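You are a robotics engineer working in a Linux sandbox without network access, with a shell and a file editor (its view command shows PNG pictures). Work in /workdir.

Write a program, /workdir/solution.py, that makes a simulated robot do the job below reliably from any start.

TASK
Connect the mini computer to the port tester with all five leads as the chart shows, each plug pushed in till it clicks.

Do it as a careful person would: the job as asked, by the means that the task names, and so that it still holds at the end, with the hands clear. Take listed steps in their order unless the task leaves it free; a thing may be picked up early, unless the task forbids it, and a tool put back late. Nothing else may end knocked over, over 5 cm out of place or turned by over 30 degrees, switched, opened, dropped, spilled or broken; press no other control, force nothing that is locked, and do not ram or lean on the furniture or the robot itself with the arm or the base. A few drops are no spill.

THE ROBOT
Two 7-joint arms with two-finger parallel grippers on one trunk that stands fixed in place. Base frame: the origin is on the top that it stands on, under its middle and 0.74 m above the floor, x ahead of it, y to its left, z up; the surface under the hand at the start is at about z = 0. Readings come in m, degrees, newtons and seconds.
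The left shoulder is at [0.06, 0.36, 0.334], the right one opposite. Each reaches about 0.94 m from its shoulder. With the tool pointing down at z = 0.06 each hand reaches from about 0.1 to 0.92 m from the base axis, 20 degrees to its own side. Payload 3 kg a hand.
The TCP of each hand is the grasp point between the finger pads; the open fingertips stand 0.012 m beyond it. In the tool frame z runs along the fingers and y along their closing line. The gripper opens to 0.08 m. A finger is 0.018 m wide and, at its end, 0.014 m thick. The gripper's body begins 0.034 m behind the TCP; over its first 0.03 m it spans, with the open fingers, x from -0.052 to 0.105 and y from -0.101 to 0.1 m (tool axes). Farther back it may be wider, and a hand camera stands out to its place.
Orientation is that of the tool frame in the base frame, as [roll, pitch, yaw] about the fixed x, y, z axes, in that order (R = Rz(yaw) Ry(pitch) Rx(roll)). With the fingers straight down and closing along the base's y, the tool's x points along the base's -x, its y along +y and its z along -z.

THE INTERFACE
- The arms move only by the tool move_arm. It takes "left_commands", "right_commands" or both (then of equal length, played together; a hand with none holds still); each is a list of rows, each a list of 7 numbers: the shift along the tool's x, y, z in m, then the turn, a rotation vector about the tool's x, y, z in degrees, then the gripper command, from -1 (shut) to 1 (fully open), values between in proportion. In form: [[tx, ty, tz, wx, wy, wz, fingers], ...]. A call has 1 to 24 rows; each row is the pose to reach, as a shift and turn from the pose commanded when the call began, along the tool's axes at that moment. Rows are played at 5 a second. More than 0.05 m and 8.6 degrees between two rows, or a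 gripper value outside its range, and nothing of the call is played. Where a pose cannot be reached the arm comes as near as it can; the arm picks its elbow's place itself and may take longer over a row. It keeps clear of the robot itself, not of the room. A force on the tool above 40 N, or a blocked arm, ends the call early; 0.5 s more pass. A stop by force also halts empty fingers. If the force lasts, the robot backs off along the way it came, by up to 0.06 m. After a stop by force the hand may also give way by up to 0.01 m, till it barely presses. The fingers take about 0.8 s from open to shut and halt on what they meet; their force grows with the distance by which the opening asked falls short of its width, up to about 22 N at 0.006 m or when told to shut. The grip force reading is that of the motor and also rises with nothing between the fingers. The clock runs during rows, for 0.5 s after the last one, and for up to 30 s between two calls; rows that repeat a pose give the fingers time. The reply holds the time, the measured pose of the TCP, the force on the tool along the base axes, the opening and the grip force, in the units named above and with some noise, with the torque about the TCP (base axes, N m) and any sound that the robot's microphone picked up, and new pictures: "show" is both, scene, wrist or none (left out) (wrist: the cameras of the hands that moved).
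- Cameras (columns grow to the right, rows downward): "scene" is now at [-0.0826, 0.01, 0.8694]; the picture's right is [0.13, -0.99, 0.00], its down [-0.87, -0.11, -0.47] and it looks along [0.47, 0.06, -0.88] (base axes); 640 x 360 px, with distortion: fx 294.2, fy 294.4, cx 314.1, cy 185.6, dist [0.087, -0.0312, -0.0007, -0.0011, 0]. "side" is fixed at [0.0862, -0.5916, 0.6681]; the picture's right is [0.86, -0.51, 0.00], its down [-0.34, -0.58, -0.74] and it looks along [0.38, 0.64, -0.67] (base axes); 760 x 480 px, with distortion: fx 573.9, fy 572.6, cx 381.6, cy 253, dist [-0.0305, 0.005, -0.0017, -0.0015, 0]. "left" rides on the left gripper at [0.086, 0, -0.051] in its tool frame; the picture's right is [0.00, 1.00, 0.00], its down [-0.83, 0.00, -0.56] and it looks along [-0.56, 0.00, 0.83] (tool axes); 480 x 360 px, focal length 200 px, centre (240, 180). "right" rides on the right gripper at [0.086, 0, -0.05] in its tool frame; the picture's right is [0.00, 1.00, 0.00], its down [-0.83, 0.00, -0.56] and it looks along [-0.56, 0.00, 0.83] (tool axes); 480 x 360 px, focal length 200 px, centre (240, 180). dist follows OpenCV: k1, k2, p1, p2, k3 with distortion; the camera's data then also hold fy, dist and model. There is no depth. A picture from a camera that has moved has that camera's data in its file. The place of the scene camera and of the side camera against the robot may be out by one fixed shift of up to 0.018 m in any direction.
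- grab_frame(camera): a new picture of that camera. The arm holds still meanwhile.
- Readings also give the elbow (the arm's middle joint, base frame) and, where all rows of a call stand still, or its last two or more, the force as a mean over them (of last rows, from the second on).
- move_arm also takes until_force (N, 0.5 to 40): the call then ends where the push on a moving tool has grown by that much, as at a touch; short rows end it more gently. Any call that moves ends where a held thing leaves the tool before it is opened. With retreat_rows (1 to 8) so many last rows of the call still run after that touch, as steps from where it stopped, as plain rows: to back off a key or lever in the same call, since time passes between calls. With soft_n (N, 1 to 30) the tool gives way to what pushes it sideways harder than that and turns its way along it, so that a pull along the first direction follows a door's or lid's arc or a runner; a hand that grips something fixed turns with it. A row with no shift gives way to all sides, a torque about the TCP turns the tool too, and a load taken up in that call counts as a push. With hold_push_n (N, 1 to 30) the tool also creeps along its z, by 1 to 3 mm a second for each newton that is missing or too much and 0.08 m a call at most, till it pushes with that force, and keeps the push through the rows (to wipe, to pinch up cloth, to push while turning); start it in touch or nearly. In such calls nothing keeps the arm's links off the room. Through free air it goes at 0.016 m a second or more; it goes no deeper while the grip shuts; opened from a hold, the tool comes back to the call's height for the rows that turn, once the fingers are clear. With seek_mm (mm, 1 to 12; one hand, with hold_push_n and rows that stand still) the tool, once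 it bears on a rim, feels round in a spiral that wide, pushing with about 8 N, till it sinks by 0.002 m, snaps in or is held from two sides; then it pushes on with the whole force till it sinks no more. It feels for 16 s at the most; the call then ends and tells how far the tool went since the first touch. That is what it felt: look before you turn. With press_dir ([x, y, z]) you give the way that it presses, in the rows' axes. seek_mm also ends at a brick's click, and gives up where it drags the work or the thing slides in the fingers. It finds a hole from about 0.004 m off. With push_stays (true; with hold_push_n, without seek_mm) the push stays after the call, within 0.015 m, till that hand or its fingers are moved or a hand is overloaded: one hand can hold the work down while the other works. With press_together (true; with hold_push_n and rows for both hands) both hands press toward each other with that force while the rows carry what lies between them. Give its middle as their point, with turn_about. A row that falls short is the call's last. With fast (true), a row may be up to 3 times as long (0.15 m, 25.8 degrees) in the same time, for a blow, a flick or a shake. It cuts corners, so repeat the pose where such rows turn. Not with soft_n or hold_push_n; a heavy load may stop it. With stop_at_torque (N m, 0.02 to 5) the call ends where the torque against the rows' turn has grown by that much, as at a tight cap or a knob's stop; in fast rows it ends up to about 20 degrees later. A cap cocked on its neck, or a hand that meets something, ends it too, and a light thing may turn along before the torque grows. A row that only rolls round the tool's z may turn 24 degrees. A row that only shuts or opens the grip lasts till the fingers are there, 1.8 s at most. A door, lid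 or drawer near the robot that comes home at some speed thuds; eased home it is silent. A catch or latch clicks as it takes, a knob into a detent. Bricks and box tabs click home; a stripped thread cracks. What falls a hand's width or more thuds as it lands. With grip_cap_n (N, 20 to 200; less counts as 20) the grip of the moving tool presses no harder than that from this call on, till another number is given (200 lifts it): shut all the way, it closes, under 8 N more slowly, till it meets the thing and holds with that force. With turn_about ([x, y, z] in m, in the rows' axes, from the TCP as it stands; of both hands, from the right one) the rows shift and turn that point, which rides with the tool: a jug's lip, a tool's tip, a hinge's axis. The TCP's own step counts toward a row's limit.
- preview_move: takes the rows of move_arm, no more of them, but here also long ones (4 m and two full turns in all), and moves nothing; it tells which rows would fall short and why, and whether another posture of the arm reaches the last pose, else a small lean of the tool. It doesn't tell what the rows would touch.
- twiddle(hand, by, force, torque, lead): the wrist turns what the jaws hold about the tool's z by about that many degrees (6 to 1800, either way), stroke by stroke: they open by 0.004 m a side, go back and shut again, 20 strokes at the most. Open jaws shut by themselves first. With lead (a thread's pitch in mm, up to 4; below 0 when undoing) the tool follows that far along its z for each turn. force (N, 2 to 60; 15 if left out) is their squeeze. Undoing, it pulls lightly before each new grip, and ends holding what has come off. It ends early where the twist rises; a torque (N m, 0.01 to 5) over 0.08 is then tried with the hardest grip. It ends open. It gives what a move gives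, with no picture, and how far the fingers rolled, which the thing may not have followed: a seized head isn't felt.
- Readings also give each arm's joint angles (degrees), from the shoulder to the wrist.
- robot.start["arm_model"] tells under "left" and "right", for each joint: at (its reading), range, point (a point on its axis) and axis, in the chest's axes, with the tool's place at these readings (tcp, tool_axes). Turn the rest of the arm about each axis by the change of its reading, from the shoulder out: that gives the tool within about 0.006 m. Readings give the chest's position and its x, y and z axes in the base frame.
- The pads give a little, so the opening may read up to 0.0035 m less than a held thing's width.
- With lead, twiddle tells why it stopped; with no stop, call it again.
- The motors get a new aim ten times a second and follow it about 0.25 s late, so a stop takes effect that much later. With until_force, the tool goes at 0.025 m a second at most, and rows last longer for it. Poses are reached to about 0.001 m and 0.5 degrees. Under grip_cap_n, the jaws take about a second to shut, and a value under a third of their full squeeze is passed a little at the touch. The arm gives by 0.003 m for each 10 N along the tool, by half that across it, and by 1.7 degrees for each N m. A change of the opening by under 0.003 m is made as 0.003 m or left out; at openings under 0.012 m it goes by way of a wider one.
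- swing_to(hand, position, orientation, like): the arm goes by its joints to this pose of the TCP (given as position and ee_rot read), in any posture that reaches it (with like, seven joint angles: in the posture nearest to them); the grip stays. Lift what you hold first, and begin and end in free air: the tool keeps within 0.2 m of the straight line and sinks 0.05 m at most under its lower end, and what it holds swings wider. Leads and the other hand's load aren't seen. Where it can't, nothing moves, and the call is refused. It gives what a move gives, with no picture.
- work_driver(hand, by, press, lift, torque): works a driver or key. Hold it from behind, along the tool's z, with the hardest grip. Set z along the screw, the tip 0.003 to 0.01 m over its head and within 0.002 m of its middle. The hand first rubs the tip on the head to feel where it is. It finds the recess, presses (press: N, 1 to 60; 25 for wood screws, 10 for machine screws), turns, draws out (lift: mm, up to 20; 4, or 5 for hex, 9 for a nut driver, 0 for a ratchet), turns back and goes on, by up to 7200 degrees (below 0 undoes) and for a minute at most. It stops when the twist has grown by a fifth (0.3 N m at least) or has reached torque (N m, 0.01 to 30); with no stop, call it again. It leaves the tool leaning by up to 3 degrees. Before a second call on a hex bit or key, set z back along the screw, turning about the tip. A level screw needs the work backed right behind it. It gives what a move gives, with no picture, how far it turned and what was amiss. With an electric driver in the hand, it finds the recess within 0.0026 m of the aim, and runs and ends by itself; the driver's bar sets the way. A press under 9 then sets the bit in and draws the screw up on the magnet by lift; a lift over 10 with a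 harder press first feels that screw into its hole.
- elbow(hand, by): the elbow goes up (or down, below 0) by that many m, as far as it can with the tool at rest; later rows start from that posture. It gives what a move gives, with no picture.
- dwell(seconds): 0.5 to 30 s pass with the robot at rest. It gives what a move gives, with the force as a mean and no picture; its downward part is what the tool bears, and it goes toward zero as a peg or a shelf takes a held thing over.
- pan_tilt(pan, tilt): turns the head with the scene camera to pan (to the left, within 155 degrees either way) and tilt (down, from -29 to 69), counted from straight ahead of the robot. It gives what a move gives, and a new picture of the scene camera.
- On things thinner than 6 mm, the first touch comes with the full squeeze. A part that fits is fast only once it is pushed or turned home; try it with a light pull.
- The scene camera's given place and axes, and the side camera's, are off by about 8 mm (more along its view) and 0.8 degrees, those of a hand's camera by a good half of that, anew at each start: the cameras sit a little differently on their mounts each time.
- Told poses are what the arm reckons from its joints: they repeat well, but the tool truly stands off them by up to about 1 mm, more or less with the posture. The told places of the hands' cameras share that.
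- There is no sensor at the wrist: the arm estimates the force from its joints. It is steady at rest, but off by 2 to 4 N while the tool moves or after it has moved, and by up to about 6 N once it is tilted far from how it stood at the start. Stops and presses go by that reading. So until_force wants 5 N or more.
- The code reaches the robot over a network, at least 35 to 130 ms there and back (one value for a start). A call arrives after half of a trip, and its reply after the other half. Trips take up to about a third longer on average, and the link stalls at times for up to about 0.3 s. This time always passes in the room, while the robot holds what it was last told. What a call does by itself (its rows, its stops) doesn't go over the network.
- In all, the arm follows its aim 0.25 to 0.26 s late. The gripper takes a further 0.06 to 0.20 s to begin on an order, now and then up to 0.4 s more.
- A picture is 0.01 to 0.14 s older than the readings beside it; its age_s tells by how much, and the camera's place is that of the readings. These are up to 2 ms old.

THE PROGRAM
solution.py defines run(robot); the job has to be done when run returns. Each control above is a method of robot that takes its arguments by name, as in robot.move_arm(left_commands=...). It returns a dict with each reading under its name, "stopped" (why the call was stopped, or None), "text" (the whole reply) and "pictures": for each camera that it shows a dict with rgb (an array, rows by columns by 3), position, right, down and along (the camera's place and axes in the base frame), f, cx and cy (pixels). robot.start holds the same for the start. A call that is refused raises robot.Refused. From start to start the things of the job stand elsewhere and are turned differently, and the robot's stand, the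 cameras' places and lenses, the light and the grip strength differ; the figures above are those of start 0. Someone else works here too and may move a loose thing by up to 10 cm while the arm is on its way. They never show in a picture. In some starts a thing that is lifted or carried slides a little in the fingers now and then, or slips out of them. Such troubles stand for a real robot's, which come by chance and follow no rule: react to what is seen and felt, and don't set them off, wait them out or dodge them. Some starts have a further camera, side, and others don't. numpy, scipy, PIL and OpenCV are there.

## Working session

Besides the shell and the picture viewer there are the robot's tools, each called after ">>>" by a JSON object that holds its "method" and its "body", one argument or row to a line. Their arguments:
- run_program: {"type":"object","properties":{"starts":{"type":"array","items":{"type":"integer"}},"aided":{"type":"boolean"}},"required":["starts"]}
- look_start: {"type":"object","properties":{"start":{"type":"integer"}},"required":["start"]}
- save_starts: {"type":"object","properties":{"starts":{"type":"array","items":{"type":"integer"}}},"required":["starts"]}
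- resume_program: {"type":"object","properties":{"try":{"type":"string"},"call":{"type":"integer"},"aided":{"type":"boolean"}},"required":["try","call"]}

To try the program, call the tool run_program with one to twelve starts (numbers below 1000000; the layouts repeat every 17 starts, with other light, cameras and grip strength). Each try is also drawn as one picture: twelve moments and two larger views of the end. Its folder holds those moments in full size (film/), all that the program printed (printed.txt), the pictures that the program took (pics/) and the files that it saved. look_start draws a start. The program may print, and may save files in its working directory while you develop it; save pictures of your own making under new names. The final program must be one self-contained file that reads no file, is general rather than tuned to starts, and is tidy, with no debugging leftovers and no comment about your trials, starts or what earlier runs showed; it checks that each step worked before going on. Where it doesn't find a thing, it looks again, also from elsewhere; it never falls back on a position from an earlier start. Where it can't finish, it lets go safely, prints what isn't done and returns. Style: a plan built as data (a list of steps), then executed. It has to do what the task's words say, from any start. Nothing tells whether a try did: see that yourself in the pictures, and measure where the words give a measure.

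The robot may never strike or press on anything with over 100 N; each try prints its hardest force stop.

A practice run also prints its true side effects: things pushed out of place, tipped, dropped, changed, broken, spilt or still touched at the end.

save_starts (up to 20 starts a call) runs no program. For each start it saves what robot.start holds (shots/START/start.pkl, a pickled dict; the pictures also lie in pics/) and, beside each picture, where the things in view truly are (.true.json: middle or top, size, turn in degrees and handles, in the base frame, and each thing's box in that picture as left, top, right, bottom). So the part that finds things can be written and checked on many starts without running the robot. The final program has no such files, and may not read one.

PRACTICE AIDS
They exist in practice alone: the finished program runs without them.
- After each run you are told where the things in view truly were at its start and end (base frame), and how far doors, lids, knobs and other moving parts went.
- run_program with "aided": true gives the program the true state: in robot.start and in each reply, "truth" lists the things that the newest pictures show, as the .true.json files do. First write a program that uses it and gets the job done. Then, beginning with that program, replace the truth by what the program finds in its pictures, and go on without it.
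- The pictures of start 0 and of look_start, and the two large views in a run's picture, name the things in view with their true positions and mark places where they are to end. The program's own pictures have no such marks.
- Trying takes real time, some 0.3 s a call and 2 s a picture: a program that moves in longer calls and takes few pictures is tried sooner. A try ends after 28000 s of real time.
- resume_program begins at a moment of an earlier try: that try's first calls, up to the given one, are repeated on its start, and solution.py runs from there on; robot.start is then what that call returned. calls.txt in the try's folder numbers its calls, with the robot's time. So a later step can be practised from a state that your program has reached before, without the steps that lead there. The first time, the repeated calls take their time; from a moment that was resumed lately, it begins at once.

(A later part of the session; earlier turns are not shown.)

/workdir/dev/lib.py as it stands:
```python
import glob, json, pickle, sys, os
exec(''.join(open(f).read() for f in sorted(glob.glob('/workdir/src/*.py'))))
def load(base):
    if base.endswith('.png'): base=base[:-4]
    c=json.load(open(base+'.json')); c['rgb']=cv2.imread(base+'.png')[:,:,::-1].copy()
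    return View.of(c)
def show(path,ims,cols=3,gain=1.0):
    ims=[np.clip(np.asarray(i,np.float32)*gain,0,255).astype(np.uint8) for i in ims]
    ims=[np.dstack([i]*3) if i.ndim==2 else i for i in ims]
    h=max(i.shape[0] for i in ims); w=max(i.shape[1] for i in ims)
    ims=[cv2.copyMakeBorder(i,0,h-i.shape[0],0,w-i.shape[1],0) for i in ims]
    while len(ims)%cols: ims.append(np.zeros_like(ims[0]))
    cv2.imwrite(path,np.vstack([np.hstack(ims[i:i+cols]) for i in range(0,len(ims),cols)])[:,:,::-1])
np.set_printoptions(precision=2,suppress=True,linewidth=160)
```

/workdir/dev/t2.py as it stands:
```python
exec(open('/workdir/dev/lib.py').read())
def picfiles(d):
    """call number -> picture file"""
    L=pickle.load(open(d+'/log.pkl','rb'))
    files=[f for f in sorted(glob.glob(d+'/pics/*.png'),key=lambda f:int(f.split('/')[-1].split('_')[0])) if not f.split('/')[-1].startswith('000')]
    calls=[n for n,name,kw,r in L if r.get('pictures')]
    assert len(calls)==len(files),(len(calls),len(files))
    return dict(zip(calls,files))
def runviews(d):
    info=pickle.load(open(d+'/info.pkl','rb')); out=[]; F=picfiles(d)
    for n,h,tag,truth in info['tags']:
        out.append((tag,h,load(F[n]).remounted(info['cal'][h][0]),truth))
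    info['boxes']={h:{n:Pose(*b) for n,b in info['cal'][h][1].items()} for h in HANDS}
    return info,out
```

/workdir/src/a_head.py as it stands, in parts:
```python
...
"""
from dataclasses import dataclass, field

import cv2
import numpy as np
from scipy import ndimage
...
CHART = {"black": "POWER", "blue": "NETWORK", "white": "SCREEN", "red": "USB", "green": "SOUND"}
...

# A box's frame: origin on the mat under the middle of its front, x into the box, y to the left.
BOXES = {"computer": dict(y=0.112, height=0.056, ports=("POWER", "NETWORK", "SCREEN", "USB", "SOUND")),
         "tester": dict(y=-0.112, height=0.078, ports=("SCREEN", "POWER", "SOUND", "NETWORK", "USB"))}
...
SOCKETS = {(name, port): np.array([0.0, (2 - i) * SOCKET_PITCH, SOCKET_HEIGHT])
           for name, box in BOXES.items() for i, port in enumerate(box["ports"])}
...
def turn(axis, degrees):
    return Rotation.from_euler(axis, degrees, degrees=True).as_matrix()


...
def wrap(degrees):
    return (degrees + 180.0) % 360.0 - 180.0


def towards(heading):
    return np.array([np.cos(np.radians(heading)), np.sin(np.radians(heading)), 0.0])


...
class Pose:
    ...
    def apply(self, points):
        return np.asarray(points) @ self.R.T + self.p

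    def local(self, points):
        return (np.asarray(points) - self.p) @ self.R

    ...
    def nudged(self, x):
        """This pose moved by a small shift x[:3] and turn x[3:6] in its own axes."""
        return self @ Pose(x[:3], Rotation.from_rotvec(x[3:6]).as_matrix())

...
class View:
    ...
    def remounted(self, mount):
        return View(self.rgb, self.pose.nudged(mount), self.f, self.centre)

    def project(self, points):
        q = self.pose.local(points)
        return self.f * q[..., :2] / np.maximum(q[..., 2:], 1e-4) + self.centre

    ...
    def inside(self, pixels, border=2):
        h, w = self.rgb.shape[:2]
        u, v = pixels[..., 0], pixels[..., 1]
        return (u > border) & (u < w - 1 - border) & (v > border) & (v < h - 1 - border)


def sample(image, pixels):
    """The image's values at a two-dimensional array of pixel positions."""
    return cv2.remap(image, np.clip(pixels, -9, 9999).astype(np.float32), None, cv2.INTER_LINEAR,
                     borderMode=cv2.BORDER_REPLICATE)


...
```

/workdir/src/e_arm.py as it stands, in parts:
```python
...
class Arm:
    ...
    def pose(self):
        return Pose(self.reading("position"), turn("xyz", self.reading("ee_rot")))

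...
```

```bash
cd /workdir; cat > dev/t3.py <<'E'
exec(open('/workdir/dev/t2.py').read())
def ratio(v):
    rgb=v.rgb+4
    lg=np.log(cv2.GaussianBlur(rgb,(0,0),1.0)); ch=lg[...,[0,2]]-lg[...,1:2]
    med=np.median(ch[:200].reshape(-1,2),0)
    w=(np.linalg.norm(ch-med,axis=-1)<0.09).astype(np.float32)
    w=cv2.erode(w,np.ones((3,3)))
    mat=cv2.GaussianBlur(rgb*w[...,None],(0,0),7)/(cv2.GaussianBlur(w,(0,0),7)[...,None]+1e-9)
    return rgb/np.maximum(mat,1),w,med
if __name__=='__main__':
  D={c:[] for c in CHART}; ims=[]
  for s in (17,25,31,19,20,24,29):
    info,vs=runviews('/workdir/runs/006_start%d'%s)
    for tag,h,v,truth in vs:
        if tag not in('survey','close'): continue
        r,w,med=ratio(v)
        for t in truth:
            if 'plug' not in t['name']: continue
            c=np.array(t['centre'])-0.005*towards(t['yaw']+90); q=v.project(c)
            if not v.inside(q,8) or q[1]>235: continue
            g=np.array([[c+k*towards(t['yaw']+90)+j*towards(t['yaw']) for k in np.linspace(-.008,.008,5)] for j in (-.002,0,.002)])
            D[t['name'].split()[0]].append(np.median(sample(r,v.project(g)).reshape(-1,3),0))
    for tag,h,v,truth in [x for x in vs if x[0]=='survey'][1:3]:
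        r,w,med=ratio(v); print(s,h,med); ims.append(r[:240]*110)
  for c,d in D.items():
    d=np.array(d); print(c,len(d)); 
    for p in (2,10,50,90,98): print('   ',p,np.percentile(d,p,axis=0),np.percentile(np.log(d[:,[0,2]]/d[:,1:2]),p,axis=0))
  show('/workdir/v/a.png',ims,4)
E
python3 dev/t3.py
```

```text
17 left [-0.2  -0.12]
17 right [-0.18 -0.15]
25 left [-0.2 -0.1]
25 right [-0.25 -0.09]
31 left [-0.22 -0.12]
31 right [-0.21 -0.13]
19 left [-0.2  -0.13]
19 right [-0.2  -0.14]
20 left [-0.19 -0.13]
20 right [-0.17 -0.16]
24 left [-0.12 -0.18]
24 right [-0.19 -0.13]
29 left [-0.25 -0.1 ]
29 right [-0.28 -0.06]
black 82
    2 [0.64 0.53 0.61] [0.17 0.09]
    10 [0.7  0.58 0.66] [0.17 0.1 ]
    50 [0.88 0.72 0.82] [0.18 0.12]
    90 [1.05 0.87 0.99] [0.2  0.14]
    98 [1.13 0.93 1.05] [0.21 0.15]
blue 66
    2 [0.8  1.05 1.97] [-0.38  0.56]
    10 [0.81 1.07 2.01] [-0.33  0.58]
    50 [0.93 1.14 2.16] [-0.2   0.64]
    90 [1.11 1.39 2.61] [-0.12  0.7 ]
    98 [1.27 1.68 3.19] [-0.09  0.73]
white 76
    2 [2.67 2.17 2.32] [0.19 0.06]
    10 [2.78 2.24 2.43] [0.19 0.06]
    50 [2.96 2.4  2.61] [0.21 0.08]
    90 [3.42 2.72 2.95] [0.22 0.09]
    98 [4.05 3.29 3.56] [0.24 0.11]
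red 82
    2 [2.12 0.66 0.65] [ 0.93 -0.04]
    10 [2.24 0.69 0.69] [ 0.99 -0.  ]
    50 [2.39 0.8  0.83] [1.08 0.04]
    90 [2.59 0.92 0.98] [1.24 0.06]
    98 [3.29 1.03 1.09] [1.37 0.06]
green 77
    2 [0.75 1.3  0.83] [-0.62 -0.48]
    10 [0.88 1.37 0.92] [-0.59 -0.46]
    50 [1.01 1.68 1.12] [-0.5 -0.4]
    90 [1.14 1.83 1.23] [-0.44 -0.36]
    98 [1.24 1.96 1.35] [-0.34 -0.34]
```

View /workdir/v/a.png

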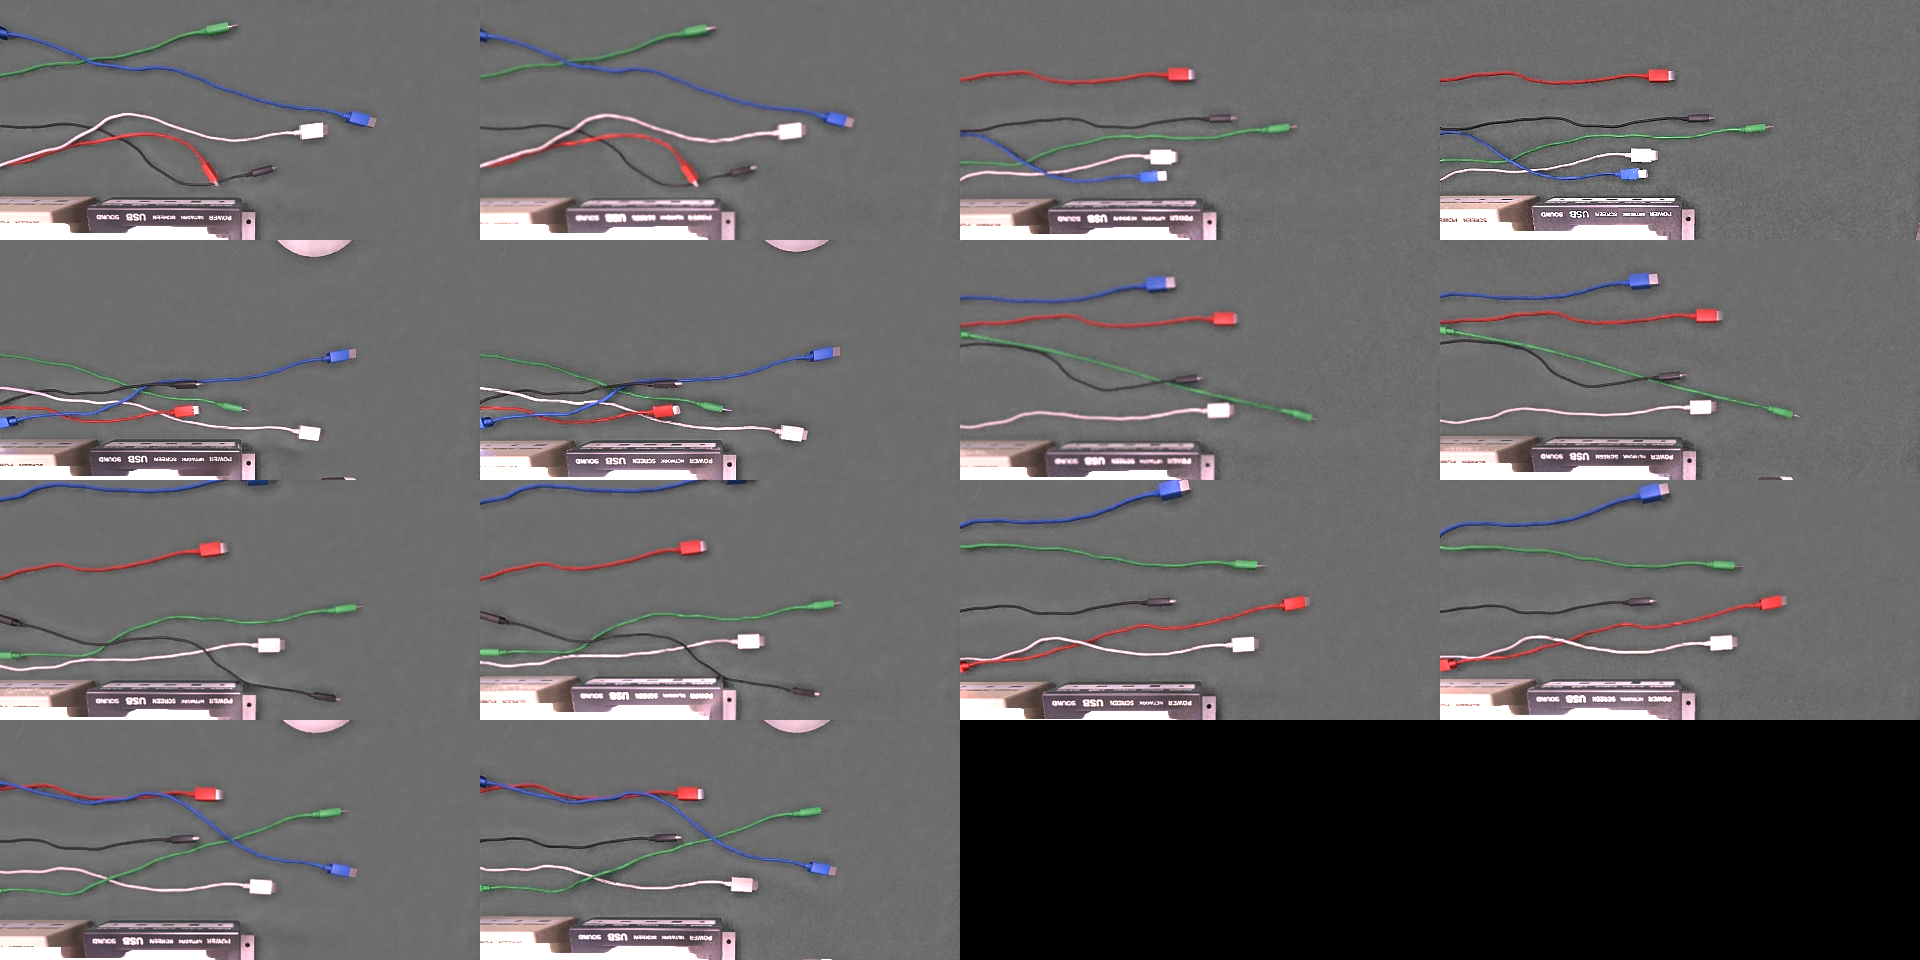

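```bash
cd /workdir; python3 - <<'E'
a=open('src/a_head.py').read()
a=a.replace('''# A box's frame''','''Kind = namedtuple("Kind", "width height body nose")
KINDS = {"black": Kind(0.011, 0.011, 0.030, 0.010), "blue": Kind(0.015, 0.013, 0.026, 0.013),
         "white": Kind(0.020, 0.011, 0.030, 0.009), "red": Kind(0.016, 0.009, 0.028, 0.009),
         "green": Kind(0.010, 0.010, 0.028, 0.014)}

# A box's frame''',1).replace("from dataclasses import","from collections import namedtuple\nfrom dataclasses import")
a+='''

def level_grid(xs, ys, z=0.0):
    x, y = np.meshgrid(xs, ys, indexing="ij")
    return np.stack([x, y, np.full_like(x, z)], -1)


def corners(low, high):
    return np.array(list(product(*zip(low, high))))
'''
a=a.replace("import cv2\n","import cv2\n",1).replace("from dataclasses import dataclass, field\n","from dataclasses import dataclass, field\nfrom itertools import product\n")
open('src/a_head.py','w').write(a)
E
cat > src/c_leads.py <<'E'


# ---------------------------------------------------------------- finding the leads

FINGER_ROW = 228
MAT_LOW, MAT_HIGH = np.array([0.1, -0.55]), np.array([0.56, 0.55])


def tints(view):
    """For each lead's colour, how much (0 to 1) each pixel has of it, judged against the mat around it."""
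    rgb = view.rgb + 4
    smooth = np.log(cv2.GaussianBlur(rgb, (0, 0), 1.0))
    hue = smooth[..., ::2] - smooth[..., 1:2]
    greenish = hue[(hue.max(-1) < -0.03) & (hue.min(-1) > -0.4)]
    hue -= np.median(greenish, 0) if len(greenish) else 0.0
    bare = cv2.erode((np.linalg.norm(hue, axis=-1) < 0.08).astype(np.float32), np.ones((3, 3)))
    weighted = np.dstack([rgb * bare[..., None], bare])
    spread = cv2.GaussianBlur(weighted, (0, 0), 7) + 0.01 * cv2.blur(weighted, (101, 101)) + 1e-9
    r, g, b = np.moveaxis(cv2.GaussianBlur(rgb, (0, 0), 0.6) * spread[..., 3:] / spread[..., :3], -1, 0)
    share = {"red": (r - 1.25 * np.maximum(g, b) + 0.2) / 1.1, "blue": (b - 1.15 * np.maximum(r, g) + 0.1) / 0.65,
             "green": (g - np.maximum(r, b) - 0.03) / 0.36, "white": (np.minimum(np.minimum(r, g), b) - 1.15) / 0.7}
    share = {colour: np.clip(value, 0, 1) for colour, value in share.items()}
    other = cv2.dilate(np.max(list(share.values()), 0), np.ones((3, 3)))
    greyness = np.clip(hue @ np.float32([4.6, 2.9]), 0, 1)
    darkness = np.clip((1.25 - g) / 0.35, 0, 1) * (0.75 * greyness + np.clip((0.85 - g) / 0.5, 0, 0.6))
    share["black"] = np.clip(darkness - 2 * other, 0, 1)
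    return {colour: value.astype(np.float32) for colour, value in share.items()}


@dataclass(eq=False)
class Plug:
    """A loose plug; its frame lies in the middle of its body, with x towards the nose."""
    colour: str
    pose: Pose
    score: float = 0.0

    @property
    def kind(self):
        return KINDS[self.colour]

    @property
    def points(self):
        """Points that cover its body, nose and strain relief."""
        kind = self.kind
        body = level_grid(np.linspace(-0.5, 0.5, 9) * kind.body, np.linspace(-0.5, 0.5, 5) * kind.width)
        ends = level_grid(np.linspace(-kind.body / 2 - 0.009, kind.body / 2 + kind.nose, 14), [-0.003, 0.003])
        return self.pose.apply(np.concatenate([body.reshape(-1, 3), ends.reshape(-1, 3)]))


def plug_pattern(kind):
    """Points around a plug and the weight with which its colour there speaks for the plug."""
    half, side, span = kind.body / 2, kind.width / 2, np.linspace
    parts = [(span(0.002 - half, half - 0.002, 9), span(0.0015 - side, side - 0.0015, 4), 1.0),
             (span(-half, half, 7), [-side - 0.005, side + 0.005], -0.8),
             (span(half + kind.nose, half + kind.nose + 0.015, 5) + 0.004, span(-0.004, 0.004, 3), -0.7),
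             (span(half + 0.004, half + kind.nose, 3), [-side, 0.0, side], -0.2),
             (span(-half - 0.022, -half - 0.004, 6), [-0.001, 0.001], 0.35),
             (span(-half - 0.014, -half - 0.006, 3), [-0.008, 0.008], -0.25)]
    points = [level_grid(xs, ys).reshape(-1, 3) for xs, ys, _ in parts]
    return np.concatenate(points), np.concatenate([np.full(len(p), part[2] / len(p)) for p, part in zip(points, parts)])


class Scene:
    """The loose plugs and, for each lead, points on its cable, as seen in some views."""

    def __init__(self, views, boxes, plugged):
        self.cell = 0.001
        grid = level_grid(*map(np.arange, MAT_LOW, MAT_HIGH, [self.cell] * 2), 0.004)
        maps = {colour: np.zeros(grid.shape[:2], np.float32) for colour in KINDS}
        nearest = np.full(grid.shape[:2], np.inf)
        for view in views:
            pixels, distance = view.project(grid), np.linalg.norm(grid - view.pose.p, axis=-1)
            better = (sample(self.open_mat(view, boxes, plugged), pixels) > 0.5) & (distance < nearest)
            better &= view.inside(pixels) & (distance < 0.55)
            nearest[better] = distance[better]
            for colour, tint in tints(view).items():
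                maps[colour][better] = sample(tint, pixels)[better]
        self.plugs = [plug for colour in KINDS for plug in
                      self.find_plugs(maps[colour], colour)[:2 - sum(done == colour for done, _ in plugged)]]
        self.cables = {colour: self.cable(grid[::2, ::2][maps[colour][::2, ::2] > 0.5], colour) for colour in KINDS}

    @staticmethod
    def open_mat(view, boxes, plugged):
        """The pixels that show neither the fingers, nor the boxes, nor a plug in its socket."""
        mask = np.ones(view.rgb.shape[:2], np.float32)
        mask[FINGER_ROW:] = 0
        blocks = [(boxes[name], [-0.002, -0.103, 0], [0.3, 0.103, box["height"] + 0.002]) for name, box in BOXES.items()]
        blocks += [(box, [0.008, -0.13, 0], [0.3, 0.13, 0.01]) for box in boxes.values()]
        blocks += [(boxes[name], SOCKETS[name, CHART[colour]] - [0.034, 0.012, 0.008],
                    SOCKETS[name, CHART[colour]] + [0, 0.012, 0.008]) for colour, name in plugged]
        for frame, low, high in blocks:
            points = frame.apply(np.linspace(corners(low, high), corners(low, high)[::-1], 40).reshape(-1, 3))
            points = points[view.pose.local(points)[:, 2] > 0.01]
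            if len(points):
                cv2.fillConvexPoly(mask, cv2.convexHull(view.project(points).round().astype(np.int32)), 0)
        return mask

    def find_plugs(self, tint, colour):
        """The places in a map that look like a plug of this colour, the likeliest first."""
        points, weights = plug_pattern(KINDS[colour])
        thick = cv2.GaussianBlur(tint, (0, 0), 4)
        peaks = np.argwhere((thick == cv2.dilate(thick, np.ones((15, 15)))) & (thick > 0.38))
        soft, found = cv2.GaussianBlur(tint, (0, 0), 1), []
        for peak in sorted(peaks, key=lambda p: -thick[tuple(p)])[:25]:
            best = np.r_[MAT_LOW + peak * self.cell, 0.0]
            for shift, angles in ((0.004, np.arange(0, 360, 15)), (0.0016, [-8, -4, 0, 4, 8]), (0.0005, [-2, -1, 0, 1, 2])):
                steps = np.arange(-2, 3) * shift
                tries = best + np.array(list(product(steps, steps, angles)))
                spots = (tries[:, :1] + 1j * tries[:, 1:2]
                         + np.exp(1j * np.radians(tries[:, 2:])) * (points[:, 0] + 1j * points[:, 1]))
                scores = sample(soft, (np.dstack([spots.imag, spots.real]) - MAT_LOW[::-1]) / self.cell) @ weights
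                best = tries[scores.argmax()]
            found.append(Plug(colour, Pose([*best[:2], KINDS[colour].height / 2], turn("z", best[2])), scores.max()))
        plugs = []
        for plug in sorted(found, key=lambda plug: -plug.score):
            if plug.score > 0.6 and all(np.linalg.norm(plug.pose.p - other.pose.p) > 0.03 for other in plugs):
                plugs.append(plug)
        return plugs

    def cable(self, points, colour):
        """These points without those that belong to a plug; a metal nose can look white or black."""
        for plug in self.plugs:
            x, y, _ = plug.pose.local(points).T
            half = plug.kind.body / 2
            rear = -half - 0.004 if plug.colour == colour else half - 0.002 if colour in ("white", "black") else np.inf
            points = points[~((x > rear) & (x < half + plug.kind.nose + 0.005) & (abs(y) < plug.kind.width / 2 + 0.004))]
        return points
E
cat > dev/t4.py <<'E'
exec(open('/workdir/dev/t2.py').read())
import time
BGR={'black':(0,0,0),'blue':(40,80,255),'white':(255,255,255),'red':(255,30,30),'green':(30,230,30)}
def draw(sc,truth=(),scale=900):
    im=np.full((int(0.46*scale),int(1.1*scale),3),120,np.uint8)
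    px=lambda p:(int((0.55-p[1])*scale),int((0.56-p[0])*scale))
    for c,P in sc.cables.items():
        for p in P: cv2.circle(im,px(p),1,BGR[c],-1)
    for pl in sc.plugs:
        k=pl.kind; q=pl.pose.apply(corners([-k.body/2,-k.width/2,0],[k.body/2,k.width/2,0]))
        cv2.fillConvexPoly(im,cv2.convexHull(np.int32([px(p) for p in q])),BGR[pl.colour]); cv2.line(im,px(pl.pose.p),px(pl.pose.apply([k.body/2+k.nose,0,0])),(255,255,0),1)
        cv2.putText(im,'%.2f'%pl.score,px(pl.pose.p+[0.01,0,0]),0,0.4,(255,255,0),1)
    for t in truth:
        if 'plug' in t['name']: cv2.circle(im,px(t['centre']),22,(255,0,255),1)
    return im
def truepose(t):
    c=t['name'].split()[0]; k=KINDS[c]
    return Pose(np.array(t['centre'])-k.nose/2*towards(t['yaw']+90),turn('z',t['yaw']+90))
def compare(sc,truth):
    out=[]
    for pl in sc.plugs:
        T=[truepose(t) for t in truth if t['name']==pl.colour+' plug']
        if not T: out.append((pl.colour,pl.score,np.full(3,99.))); continue
        t=min(T,key=lambda t:np.linalg.norm(t.p-pl.pose.p))
        out.append((pl.colour,pl.score,np.r_[t.local(pl.pose.p)[:2]*1000,wrap(pl.pose.heading-t.heading)]))
    return out
if __name__=='__main__':
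  ims=[];E=[]
  for s in (17,25,31,19,20,24,29):
    info,vs=runviews('/workdir/runs/006_start%d'%s)
    sv=[x for x in vs if x[0]=='survey']
    for i in range(0,len(sv),2):
        t=time.time(); sc=Scene([sv[i][2],sv[i+1][2]],info['boxes'][sv[i][1]],set()); t=time.time()-t
        truth=sv[i][3]+sv[i+1][3]+(info['truth'] if i<4 else [])
        c=compare(sc,truth); E+=[e for _,_,e in c if abs(e).max()<15]
        print(s,i,'%.1fs'%t,len(sc.plugs),'min score %.2f'%min(p.score for p in sc.plugs),[(a,round(b,2),e.round(0)) for a,b,e in c if abs(e[:2]).max()>3.5 or abs(e[2])>5])
        if i==2 or i==len(sv)-2: ims.append(draw(sc,truth,700))
  print(np.mean(E,0),np.std(E,0))
  show('/workdir/v/a.png',ims[:12],2)
E
python3 dev/t4.py
```

```text
17 0 0.4s 10 min score 0.97 [('blue', np.float64(1.27), array([4., 2., 0.])), ('white', np.float64(1.24), array([ 4.,  1., -1.]))]
17 2 0.3s 10 min score 0.93 [('blue', np.float64(1.22), array([-2., -5., -2.]))]
17 4 0.3s 10 min score 0.91 [('blue', np.float64(1.27), array([4., 2., 0.])), ('white', np.float64(1.25), array([ 4.,  1., -1.]))]
17 6 0.3s 10 min score 0.89 [('blue', np.float64(1.22), array([-1., -5., -2.])), ('white', np.float64(1.26), array([4., 3., 0.]))]
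25 0 0.4s 10 min score 0.93 [('blue', np.float64(1.25), array([ 4., -0.,  1.])), ('white', np.float64(1.23), array([ 5., -0.,  3.]))]
25 2 0.3s 10 min score 0.98 [('blue', np.float64(1.24), array([4., 2., 1.])), ('white', np.float64(1.19), array([5., 2., 2.]))]
25 4 0.3s 10 min score 0.93 [('blue', np.float64(1.25), array([ 4., -1.,  0.])), ('blue', np.float64(1.24), array([-5., -0., -3.])), ('white', np.float64(1.21), array([ 5., -1.,  2.]))]
25 6 0.3s 10 min score 0.96 [('blue', np.float64(1.26), array([-4., -1., -2.])), ('blue', np.float64(1.23), array([4., 2., 1.])), ('white', np.float64(1.2), array([4., 1., 2.]))]
31 0 0.3s 10 min score 0.93 [('black', np.float64(1.02), array([5., 1., 1.])), ('blue', np.float64(1.25), array([ 4.,  1., -1.])), ('white', np.float64(1.19), array([4., 0., 2.]))]
31 2 0.3s 10 min score 0.95 [('black', np.float64(0.95), array([4., 1., 1.])), ('blue', np.float64(1.27), array([ 4.,  1., -1.])), ('white', np.float64(1.17), array([4., 1., 2.]))]
31 4 0.3s 10 min score 0.93 [('black', np.float64(0.97), array([ 4., -0., -0.])), ('blue', np.float64(1.26), array([ 5.,  1., -1.]))]
31 6 0.3s 10 min score 0.95 [('black', np.float64(0.95), array([5., 1., 0.])), ('blue', np.float64(1.26), array([4., 1., 0.])), ('white', np.float64(1.17), array([ 4., -1.,  0.]))]
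19 0 0.3s 10 min score 0.76 [('black', np.float64(0.76), array([ 3.,  1., -7.])), ('blue', np.float64(1.24), array([ 2., -4., -2.])), ('blue', np.float64(1.22), array([-2.,  5.,  2.])), ('green', np.float64(1.27), array([  2.,   7., -72.])), ('green', np.float64(1.26), array([ 3., -2., 49.]))]
19 2 0.3s 10 min score 0.77 [('blue', np.float64(1.24), array([ 5., -3., -1.])), ('blue', np.float64(1.23), array([-4.,  4.,  1.])), ('white', np.float64(1.2), array([4., 1., 3.])), ('green', np.float64(1.27), array([  4.,   6., -72.])), ('green', np.float64(1.24), array([ 3., -4., 48.]))]
19 4 0.3s 10 min score 0.82 [('blue', np.float64(1.24), array([ 4., -2., -1.])), ('blue', np.float64(1.23), array([-4.,  4.,  1.])), ('white', np.float64(1.22), array([5., 0., 3.])), ('green', np.float64(1.27), array([ 11.,  -4., 138.])), ('green', np.float64(1.25), array([  2.,   6., -56.]))]
20 0 0.3s 9 min score 1.03 [('blue', np.float64(1.22), array([ 3., -4., -1.]))]
20 2 0.4s 10 min score 0.61 [('black', np.float64(1.11), array([ 1., -4., -2.])), ('blue', np.float64(0.61), array([ -41.,   -3., -172.])), ('white', np.float64(1.22), array([5., 2., 2.]))]
20 4 0.3s 9 min score 1.03 [('blue', np.float64(1.21), array([ 3., -4., -2.])), ('white', np.float64(1.21), array([ 4., -0.,  2.]))]
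24 0 0.3s 10 min score 0.89 [('black', np.float64(0.96), array([ 4., -1.,  0.])), ('black', np.float64(0.89), array([-4.,  0., -3.])), ('blue', np.float64(1.27), array([ 4., -3., -2.])), ('white', np.float64(1.21), array([ 5., -0.,  3.]))]
24 2 0.4s 10 min score 0.91 [('white', np.float64(1.2), array([4., 2., 3.]))]
24 4 0.4s 10 min score 0.92 [('black', np.float64(0.98), array([ 5., -1.,  0.])), ('blue', np.float64(1.26), array([ 4., -3., -1.])), ('blue', np.float64(0.98), array([ -2.,  -1., -11.])), ('white', np.float64(1.19), array([ 5., -1.,  2.]))]
29 0 0.3s 10 min score 1.00 [('black', np.float64(1.06), array([6., 1., 0.])), ('blue', np.float64(1.27), array([ 6., -1., -1.])), ('white', np.float64(1.24), array([4., 1., 1.])), ('green', np.float64(1.28), array([ 4., -1.,  0.]))]
29 2 0.3s 10 min score 0.93 [('blue', np.float64(1.27), array([ 4.,  2., -2.])), ('blue', np.float64(1.24), array([-2., -4.,  1.]))]
29 4 0.3s 10 min score 0.97 [('black', np.float64(1.03), array([4., 2., 1.])), ('blue', np.float64(1.26), array([ 6., -1., -1.])), ('green', np.float64(1.27), array([ 4., -2., -2.]))]
[ 1.07 -0.12 -0.15] [2.37 1.69 1.93]
```

View /workdir/v/a.png

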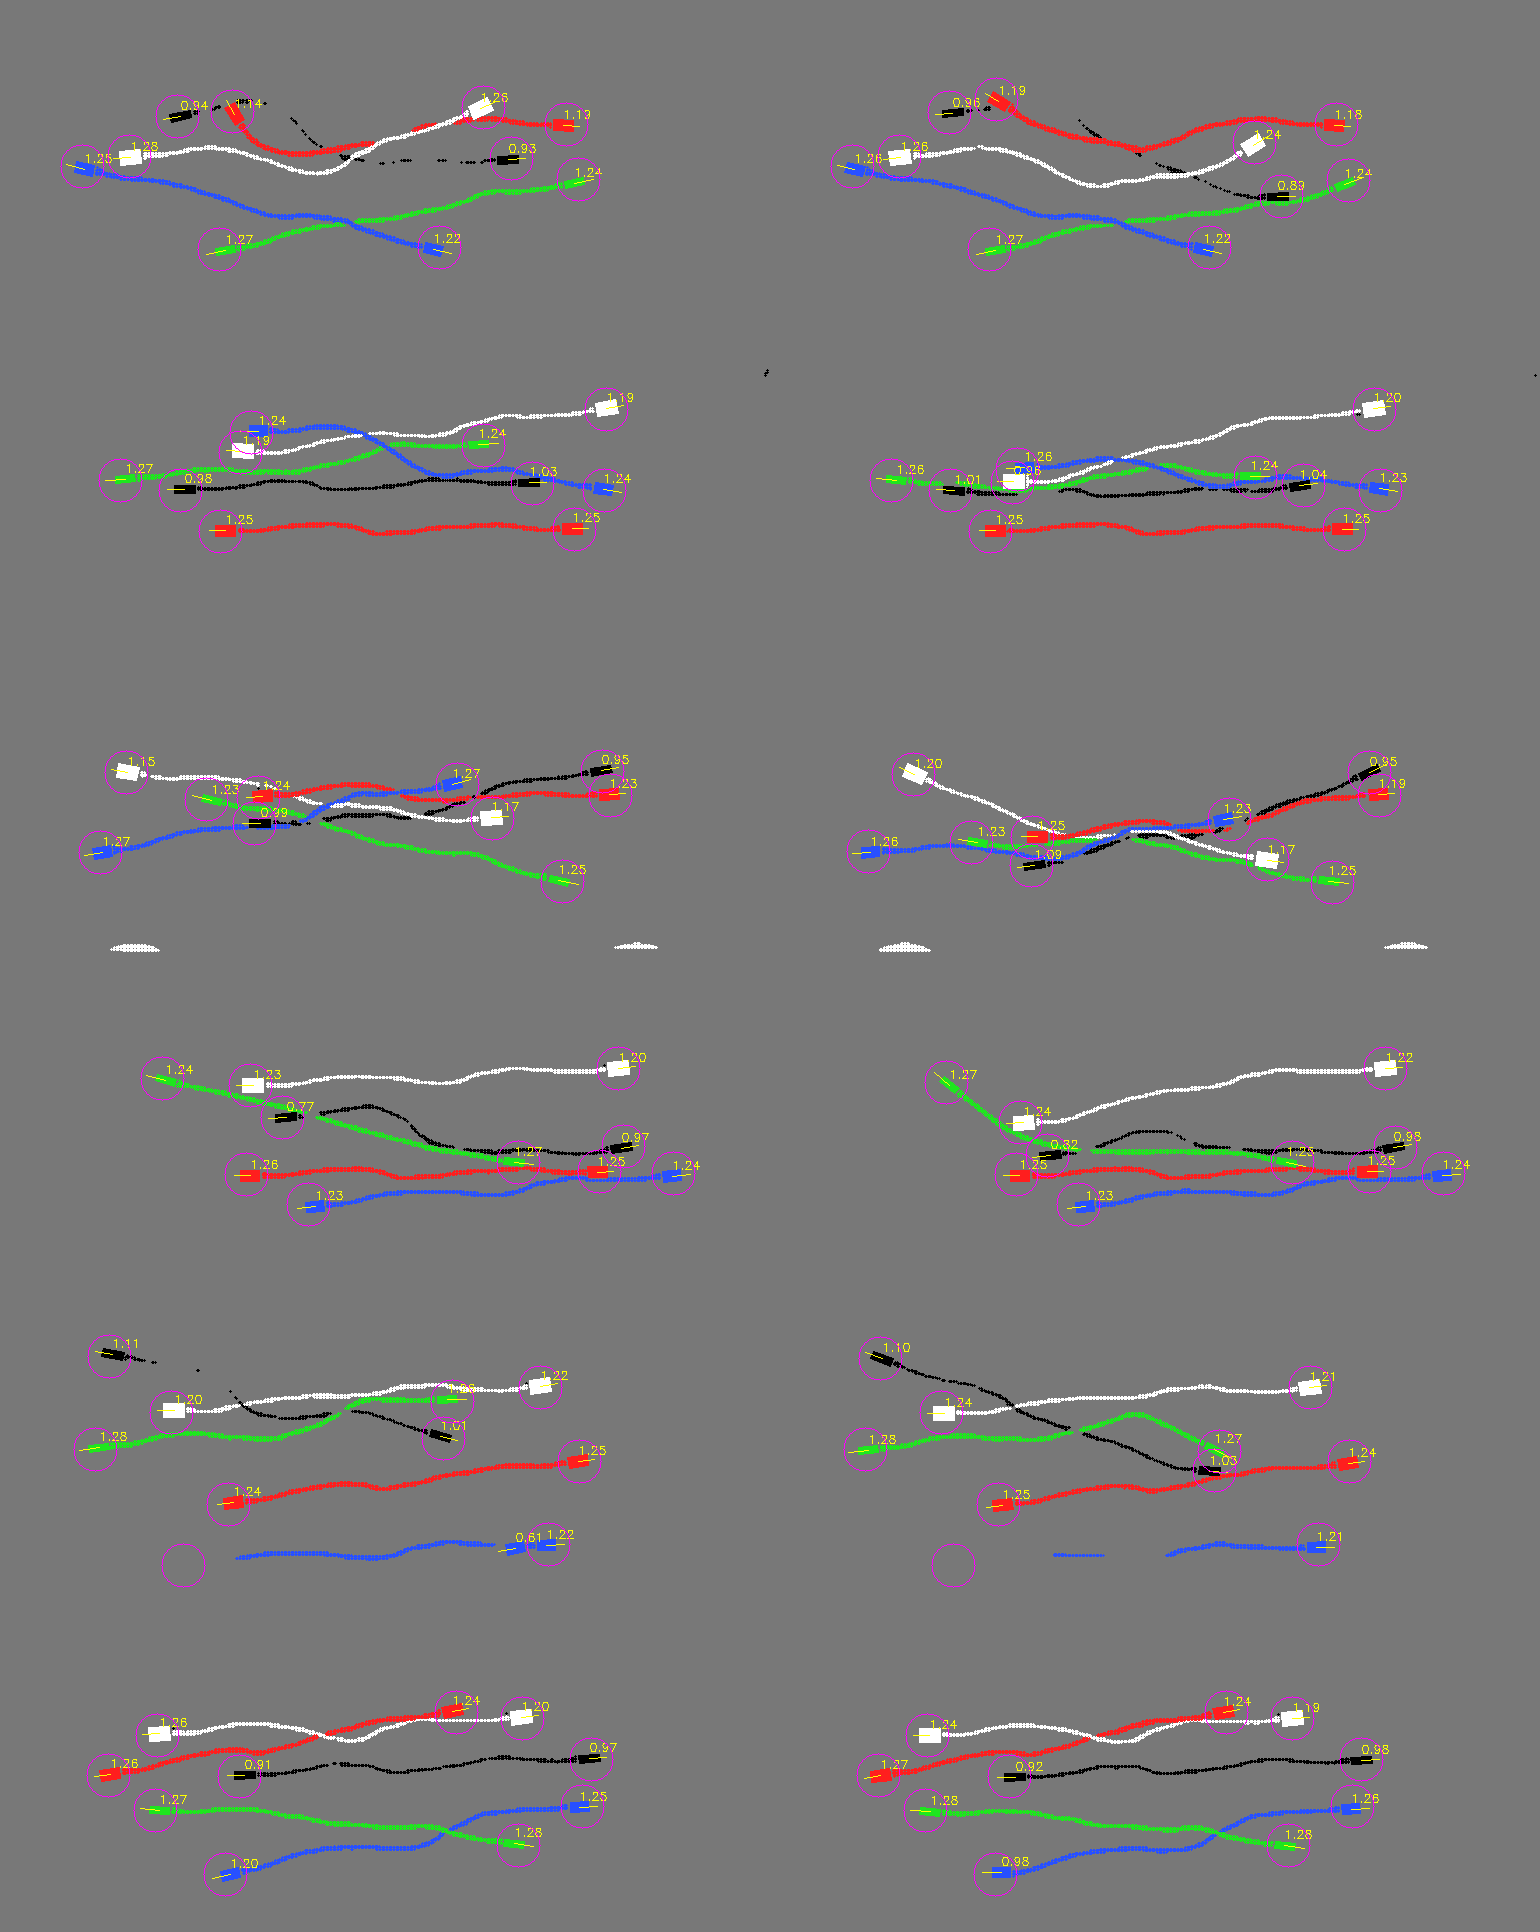

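```bash
cd /workdir; python3 - <<'E'
s=open('src/c_leads.py').read()
s=s.replace('''    darkness = np.clip((1.25 - g) / 0.35, 0, 1) * (0.75 * greyness + np.clip((0.85 - g) / 0.5, 0, 0.6))
    share["black"] = np.clip(darkness - 2 * other, 0, 1)''','''    darkness = np.clip((1.25 - g) / 0.35, 0, 1) * greyness * (0.9 + np.clip((0.95 - g) / 0.2, 0, 1.5))
    share["black"] = np.clip(darkness, 0, 1) * np.clip(1 - 3 * other, 0, 1)''')
s=s.replace('''class Scene:''','''def outline_contrast(view, tint, kind, pose):
    """How much more of its colour lies just inside than just outside the outline of a plug's body."""
    half = np.array([kind.body, kind.width, kind.height]) / 2
    hull = cv2.convexHull(view.project(pose.apply(corners(-half, half))).astype(np.float32))[:, 0]
    edges = np.roll(hull, -1, 0) - hull
    lengths = np.linalg.norm(edges, axis=1) + 1e-6
    outward = np.stack([edges[:, 1], -edges[:, 0]], 1) / lengths[:, None]
    rim = hull[:, None] + edges[:, None] * np.linspace(0.08, 0.92, 9)[:, None]
    across = np.array([-2.6, -1.6, -0.6, 0.6, 1.6, 2.6])
    pixels = rim[:, :, None] + outward[:, None, None] * across[:, None]
    contrast = sample(tint, pixels.reshape(len(hull), -1, 2)).reshape(pixels.shape[:3]) @ -np.sign(across) / 3
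    return contrast.mean(1) @ lengths / lengths.sum()


def fit_plug(view, tint, kind, pose, leeway):
    """The pose near this one whose outline fits best; `leeway` is the likely error in each shift and turn."""
    def merit(x):
        return outline_contrast(view, tint, kind, pose.nudged(x * leeway)) - 0.01 * x @ x

    x = np.zeros(6)
    for size in (0.8, 0.8, 0.4, 0.4, 0.2, 0.2, 0.1, 0.05):
        for axis in np.eye(6)[np.flatnonzero(leeway)]:
            x = max((x + k * size * axis for k in (0, -1, 1, -2, 2)), key=merit)
    return pose.nudged(x * leeway), merit(x)


class Scene:''')
s=s.replace('''        for view in views:
            pixels, distance''','''        source, tinted = np.zeros(grid.shape[:2], int), [tints(view) for view in views]
        for index, view in enumerate(views):
            pixels, distance''').replace('''            nearest[better] = distance[better]
            for colour, tint in tints(view).items():''','''            nearest[better], source[better] = distance[better], index
            for colour, tint in tinted[index].items():''').replace('''        self.cables = {''','''        for plug in self.plugs:
            cell = np.clip((plug.pose.p[:2] - MAT_LOW) // self.cell, 0, np.array(source.shape) - 1).astype(int)
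            index = source[tuple(cell)]
            plug.pose, _ = fit_plug(views[index], tinted[index][plug.colour], plug.kind, plug.pose,
                                    [0.003, 0.002, 0, 0, 0, 0.06])
        self.cables = {''')
open('src/c_leads.py','w').write(s)
E
python3 dev/t4.py
cat > dev/t5.py <<'E'
exec(open('/workdir/dev/t4.py').read().split("if __name__")[0])
E={c:[] for c in KINDS}
for d in ('runs/005_start0','runs/005_start8','runs/005_start14'):
    info=pickle.load(open('/workdir/'+d+'/info.pkl','rb'))
    files=[f for f in sorted(glob.glob('/workdir/'+d+'/pics/*.png')) if not f.split('/')[-1].startswith('000') and 'scene' not in f]
    for f,(n,h,tag) in zip(files,info['tags']):
        if tag!='hover' or (h=='right' and '14' in d): continue
        m,p,R=info['cal'][h]; v=load(f).remounted(m); boxes={n:Pose(p,R)@Pose([0,b['y'],0],np.eye(3)) for n,b in BOXES.items()}
        sc=Scene([v],boxes,set())
        c=compare(sc,info['truth']); near=np.argmin([np.linalg.norm(v.project(p.pose.p)-[240,125]) for p in sc.plugs]) if sc.plugs else None
        print(f[-30:],[('*' if i==near else '')+'%s %.2f %s'%(a,b,e.round(1)) for i,(a,b,e) in enumerate(c)])
E
python3 dev/t5.py
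```

```text
17 0 0.5s 10 min score 0.90 []
17 2 0.4s 10 min score 0.82 []
17 4 0.4s 10 min score 0.84 []
17 6 0.4s 10 min score 0.84 []
25 0 0.5s 10 min score 0.90 [('blue', np.float64(1.26), array([-4.,  1., -3.])), ('white', np.float64(1.23), array([ 4., -0.,  2.]))]
25 2 0.5s 10 min score 0.89 [('blue', np.float64(1.24), array([-4., -1., -2.]))]
25 4 0.5s 10 min score 0.88 [('black', np.float64(0.88), array([-1., -2., -5.])), ('blue', np.float64(1.24), array([-4.,  0., -3.]))]
25 6 0.5s 10 min score 0.83 [('blue', np.float64(1.26), array([-4., -1., -0.]))]
31 0 0.5s 10 min score 0.69 [('black', np.float64(0.69), array([-4., -2., -1.]))]
31 2 0.5s 10 min score 0.76 [('black', np.float64(0.76), array([-4., -3.,  0.]))]
31 4 0.5s 10 min score 0.72 []
31 6 0.4s 10 min score 0.78 [('black', np.float64(0.83), array([6., 1., 1.])), ('black', np.float64(0.78), array([-1.,  0., -6.]))]
19 0 0.5s 10 min score 0.70 [('black', np.float64(0.7), array([ 1.,  2., -5.])), ('green', np.float64(1.27), array([  3.,   8., -70.])), ('green', np.float64(1.26), array([ 1., -3., 46.]))]
19 2 0.5s 10 min score 0.74 [('black', np.float64(0.74), array([-3.,  2., -6.])), ('green', np.float64(1.27), array([  5.,   6., -69.])), ('green', np.float64(1.24), array([ 1., -6., 48.]))]
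19 4 0.5s 10 min score 0.74 [('green', np.float64(1.27), array([ 13.,  -5., 137.])), ('green', np.float64(1.25), array([  3.,   5., -54.]))]
20 0 0.5s 9 min score 0.85 []
20 2 0.5s 10 min score 0.61 [('blue', np.float64(0.61), array([ -41.,   -6., -175.]))]
20 4 0.5s 9 min score 0.83 [('black', np.float64(0.83), array([-3., -1.,  5.]))]
24 0 0.5s 10 min score 0.75 [('black', np.float64(0.75), array([-4.,  0., -1.]))]
24 2 0.5s 10 min score 0.84 []
24 4 0.5s 10 min score 0.75 [('black', np.float64(0.75), array([-4.,  1.,  0.])), ('blue', np.float64(0.98), array([ -1.,   3., -11.]))]
29 0 0.4s 10 min score 0.90 [('black', np.float64(0.9), array([6., 2., 0.]))]
29 2 0.4s 10 min score 0.79 [('black', np.float64(0.83), array([ 4., -1.,  1.]))]
29 4 0.4s 10 min score 0.87 [('black', np.float64(0.91), array([4., 2., 1.]))]
[-0.07 -0.02 -0.22] [1.77 1.42 1.61]
s/005_start0/pics/105_left.png ['*black 0.97 [ 4.  -0.8 -0.2]', 'black 0.61 [ 108.  -249.1   88.7]', 'white 1.18 [4.1 0.7 1.7]', 'red 1.19 [6.2 1.1 3. ]', 'red 0.63 [-127.4    6.3 -175.7]', 'green 1.25 [ 6.1 -2.6 -3. ]', 'green 0.75 [-133.9    1.8 -171.5]']
s/005_start0/pics/108_left.png ['black 0.80 [13.9  4.   4.8]', '*blue 1.29 [ 2.9 -0.6  0.6]', 'red 0.91 [9.  5.6 9.2]', 'red 0.78 [-82.3   2.4 177. ]', 'green 0.85 [-24.3  -1.8   3.8]', 'green 0.80 [-241.8    0.6 -176.6]']
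/005_start0/pics/138_right.png ['*black 0.95 [ 2.5 -2.  -0.1]', 'blue 0.83 [3.1 0.9 7.2]', 'blue 0.65 [-191.6   -5.   176. ]', 'white 1.23 [14.6  3.6  2.3]']
/005_start0/pics/142_right.png ['*blue 1.26 [ 1.8 -1.8 -0.8]', 'white 1.02 [   8.2   -1.9 -179. ]']
/005_start0/pics/145_right.png ['blue 1.06 [ 2.1 -1.2  1. ]', '*white 1.23 [ 2.9 -1.8  1.2]', 'white 0.82 [  77.2  235.6 -100.3]']
s/005_start8/pics/032_left.png ['*black 0.79 [ 7.1  0.2 -2.4]', 'blue 1.21 [13.9  1.6  0.6]', 'white 1.23 [23.1  6.3  1.6]', 'red 1.23 [ 3.4 -0.4 -2. ]']
s/005_start8/pics/035_left.png ['*blue 1.28 [ 1.7  0.3 -0.4]', 'white 1.23 [11.8  6.2  1.2]', 'white 0.68 [  45.3 -348.6   96.4]', 'red 1.30 [ 1.5  0.1 -0.5]']
s/005_start8/pics/039_left.png ['blue 1.10 [ 1.5  1.2 -3. ]', '*white 1.28 [10.4 -0.6 -0.2]']
/005_start8/pics/067_right.png ['*black 0.93 [ 0.  -0.8  0.4]', 'white 0.66 [ 133.   263.7 -124.1]', 'white 0.61 [201.  271.   47.8]', 'red 1.10 [-0.7 -1.5  1.1]', 'green 1.29 [-0.8 -1.1 -0.3]', 'green 0.79 [-143.2    5.   171.6]']
/005_start8/pics/071_right.png ['black 0.84 [6.2 3.1 6.2]', '*blue 1.27 [-0.4 -0.6 -0.6]', 'white 1.23 [-0.8 -1.   2.8]', 'red 1.07 [-0.3 -1.3  4.3]', 'red 0.65 [ -78.2   -4.6 -169.1]', 'green 0.88 [-30.   -2.2   1.9]', 'green 0.79 [-241.5   17.1  176.1]']
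/005_start8/pics/074_right.png ['black 0.88 [7.4 0.3 3.2]', 'blue 1.28 [-0.4 -0.3  0.8]', '*white 1.23 [-0.4 -1.6 -1. ]', 'red 1.17 [-0.5 -1.5  2.3]', 'red 0.64 [ -88.1   -5.5 -170.7]', 'green 1.14 [-6.3 -1.2 -0.9]', 'green 0.77 [-50.9   2.7 178.1]']
/005_start14/pics/032_left.png ['*black 0.83 [ 0.1 -0.7  0.3]', 'red 1.28 [-0.2 -0.5  0. ]']
/005_start14/pics/037_left.png ['black 0.73 [-4.8 -1.   1.5]', 'blue 1.14 [-0.7 -0.7  0.5]', '*white 1.29 [ 7.4 -0.2  0.5]', 'white 0.78 [-45.6  80.8 -30.8]', 'red 0.87 [-3.4 -0.6  3.2]', 'green 1.26 [ 0.9 -1.  -1.7]', 'green 0.74 [-158.6    7.3 -171.7]']
```

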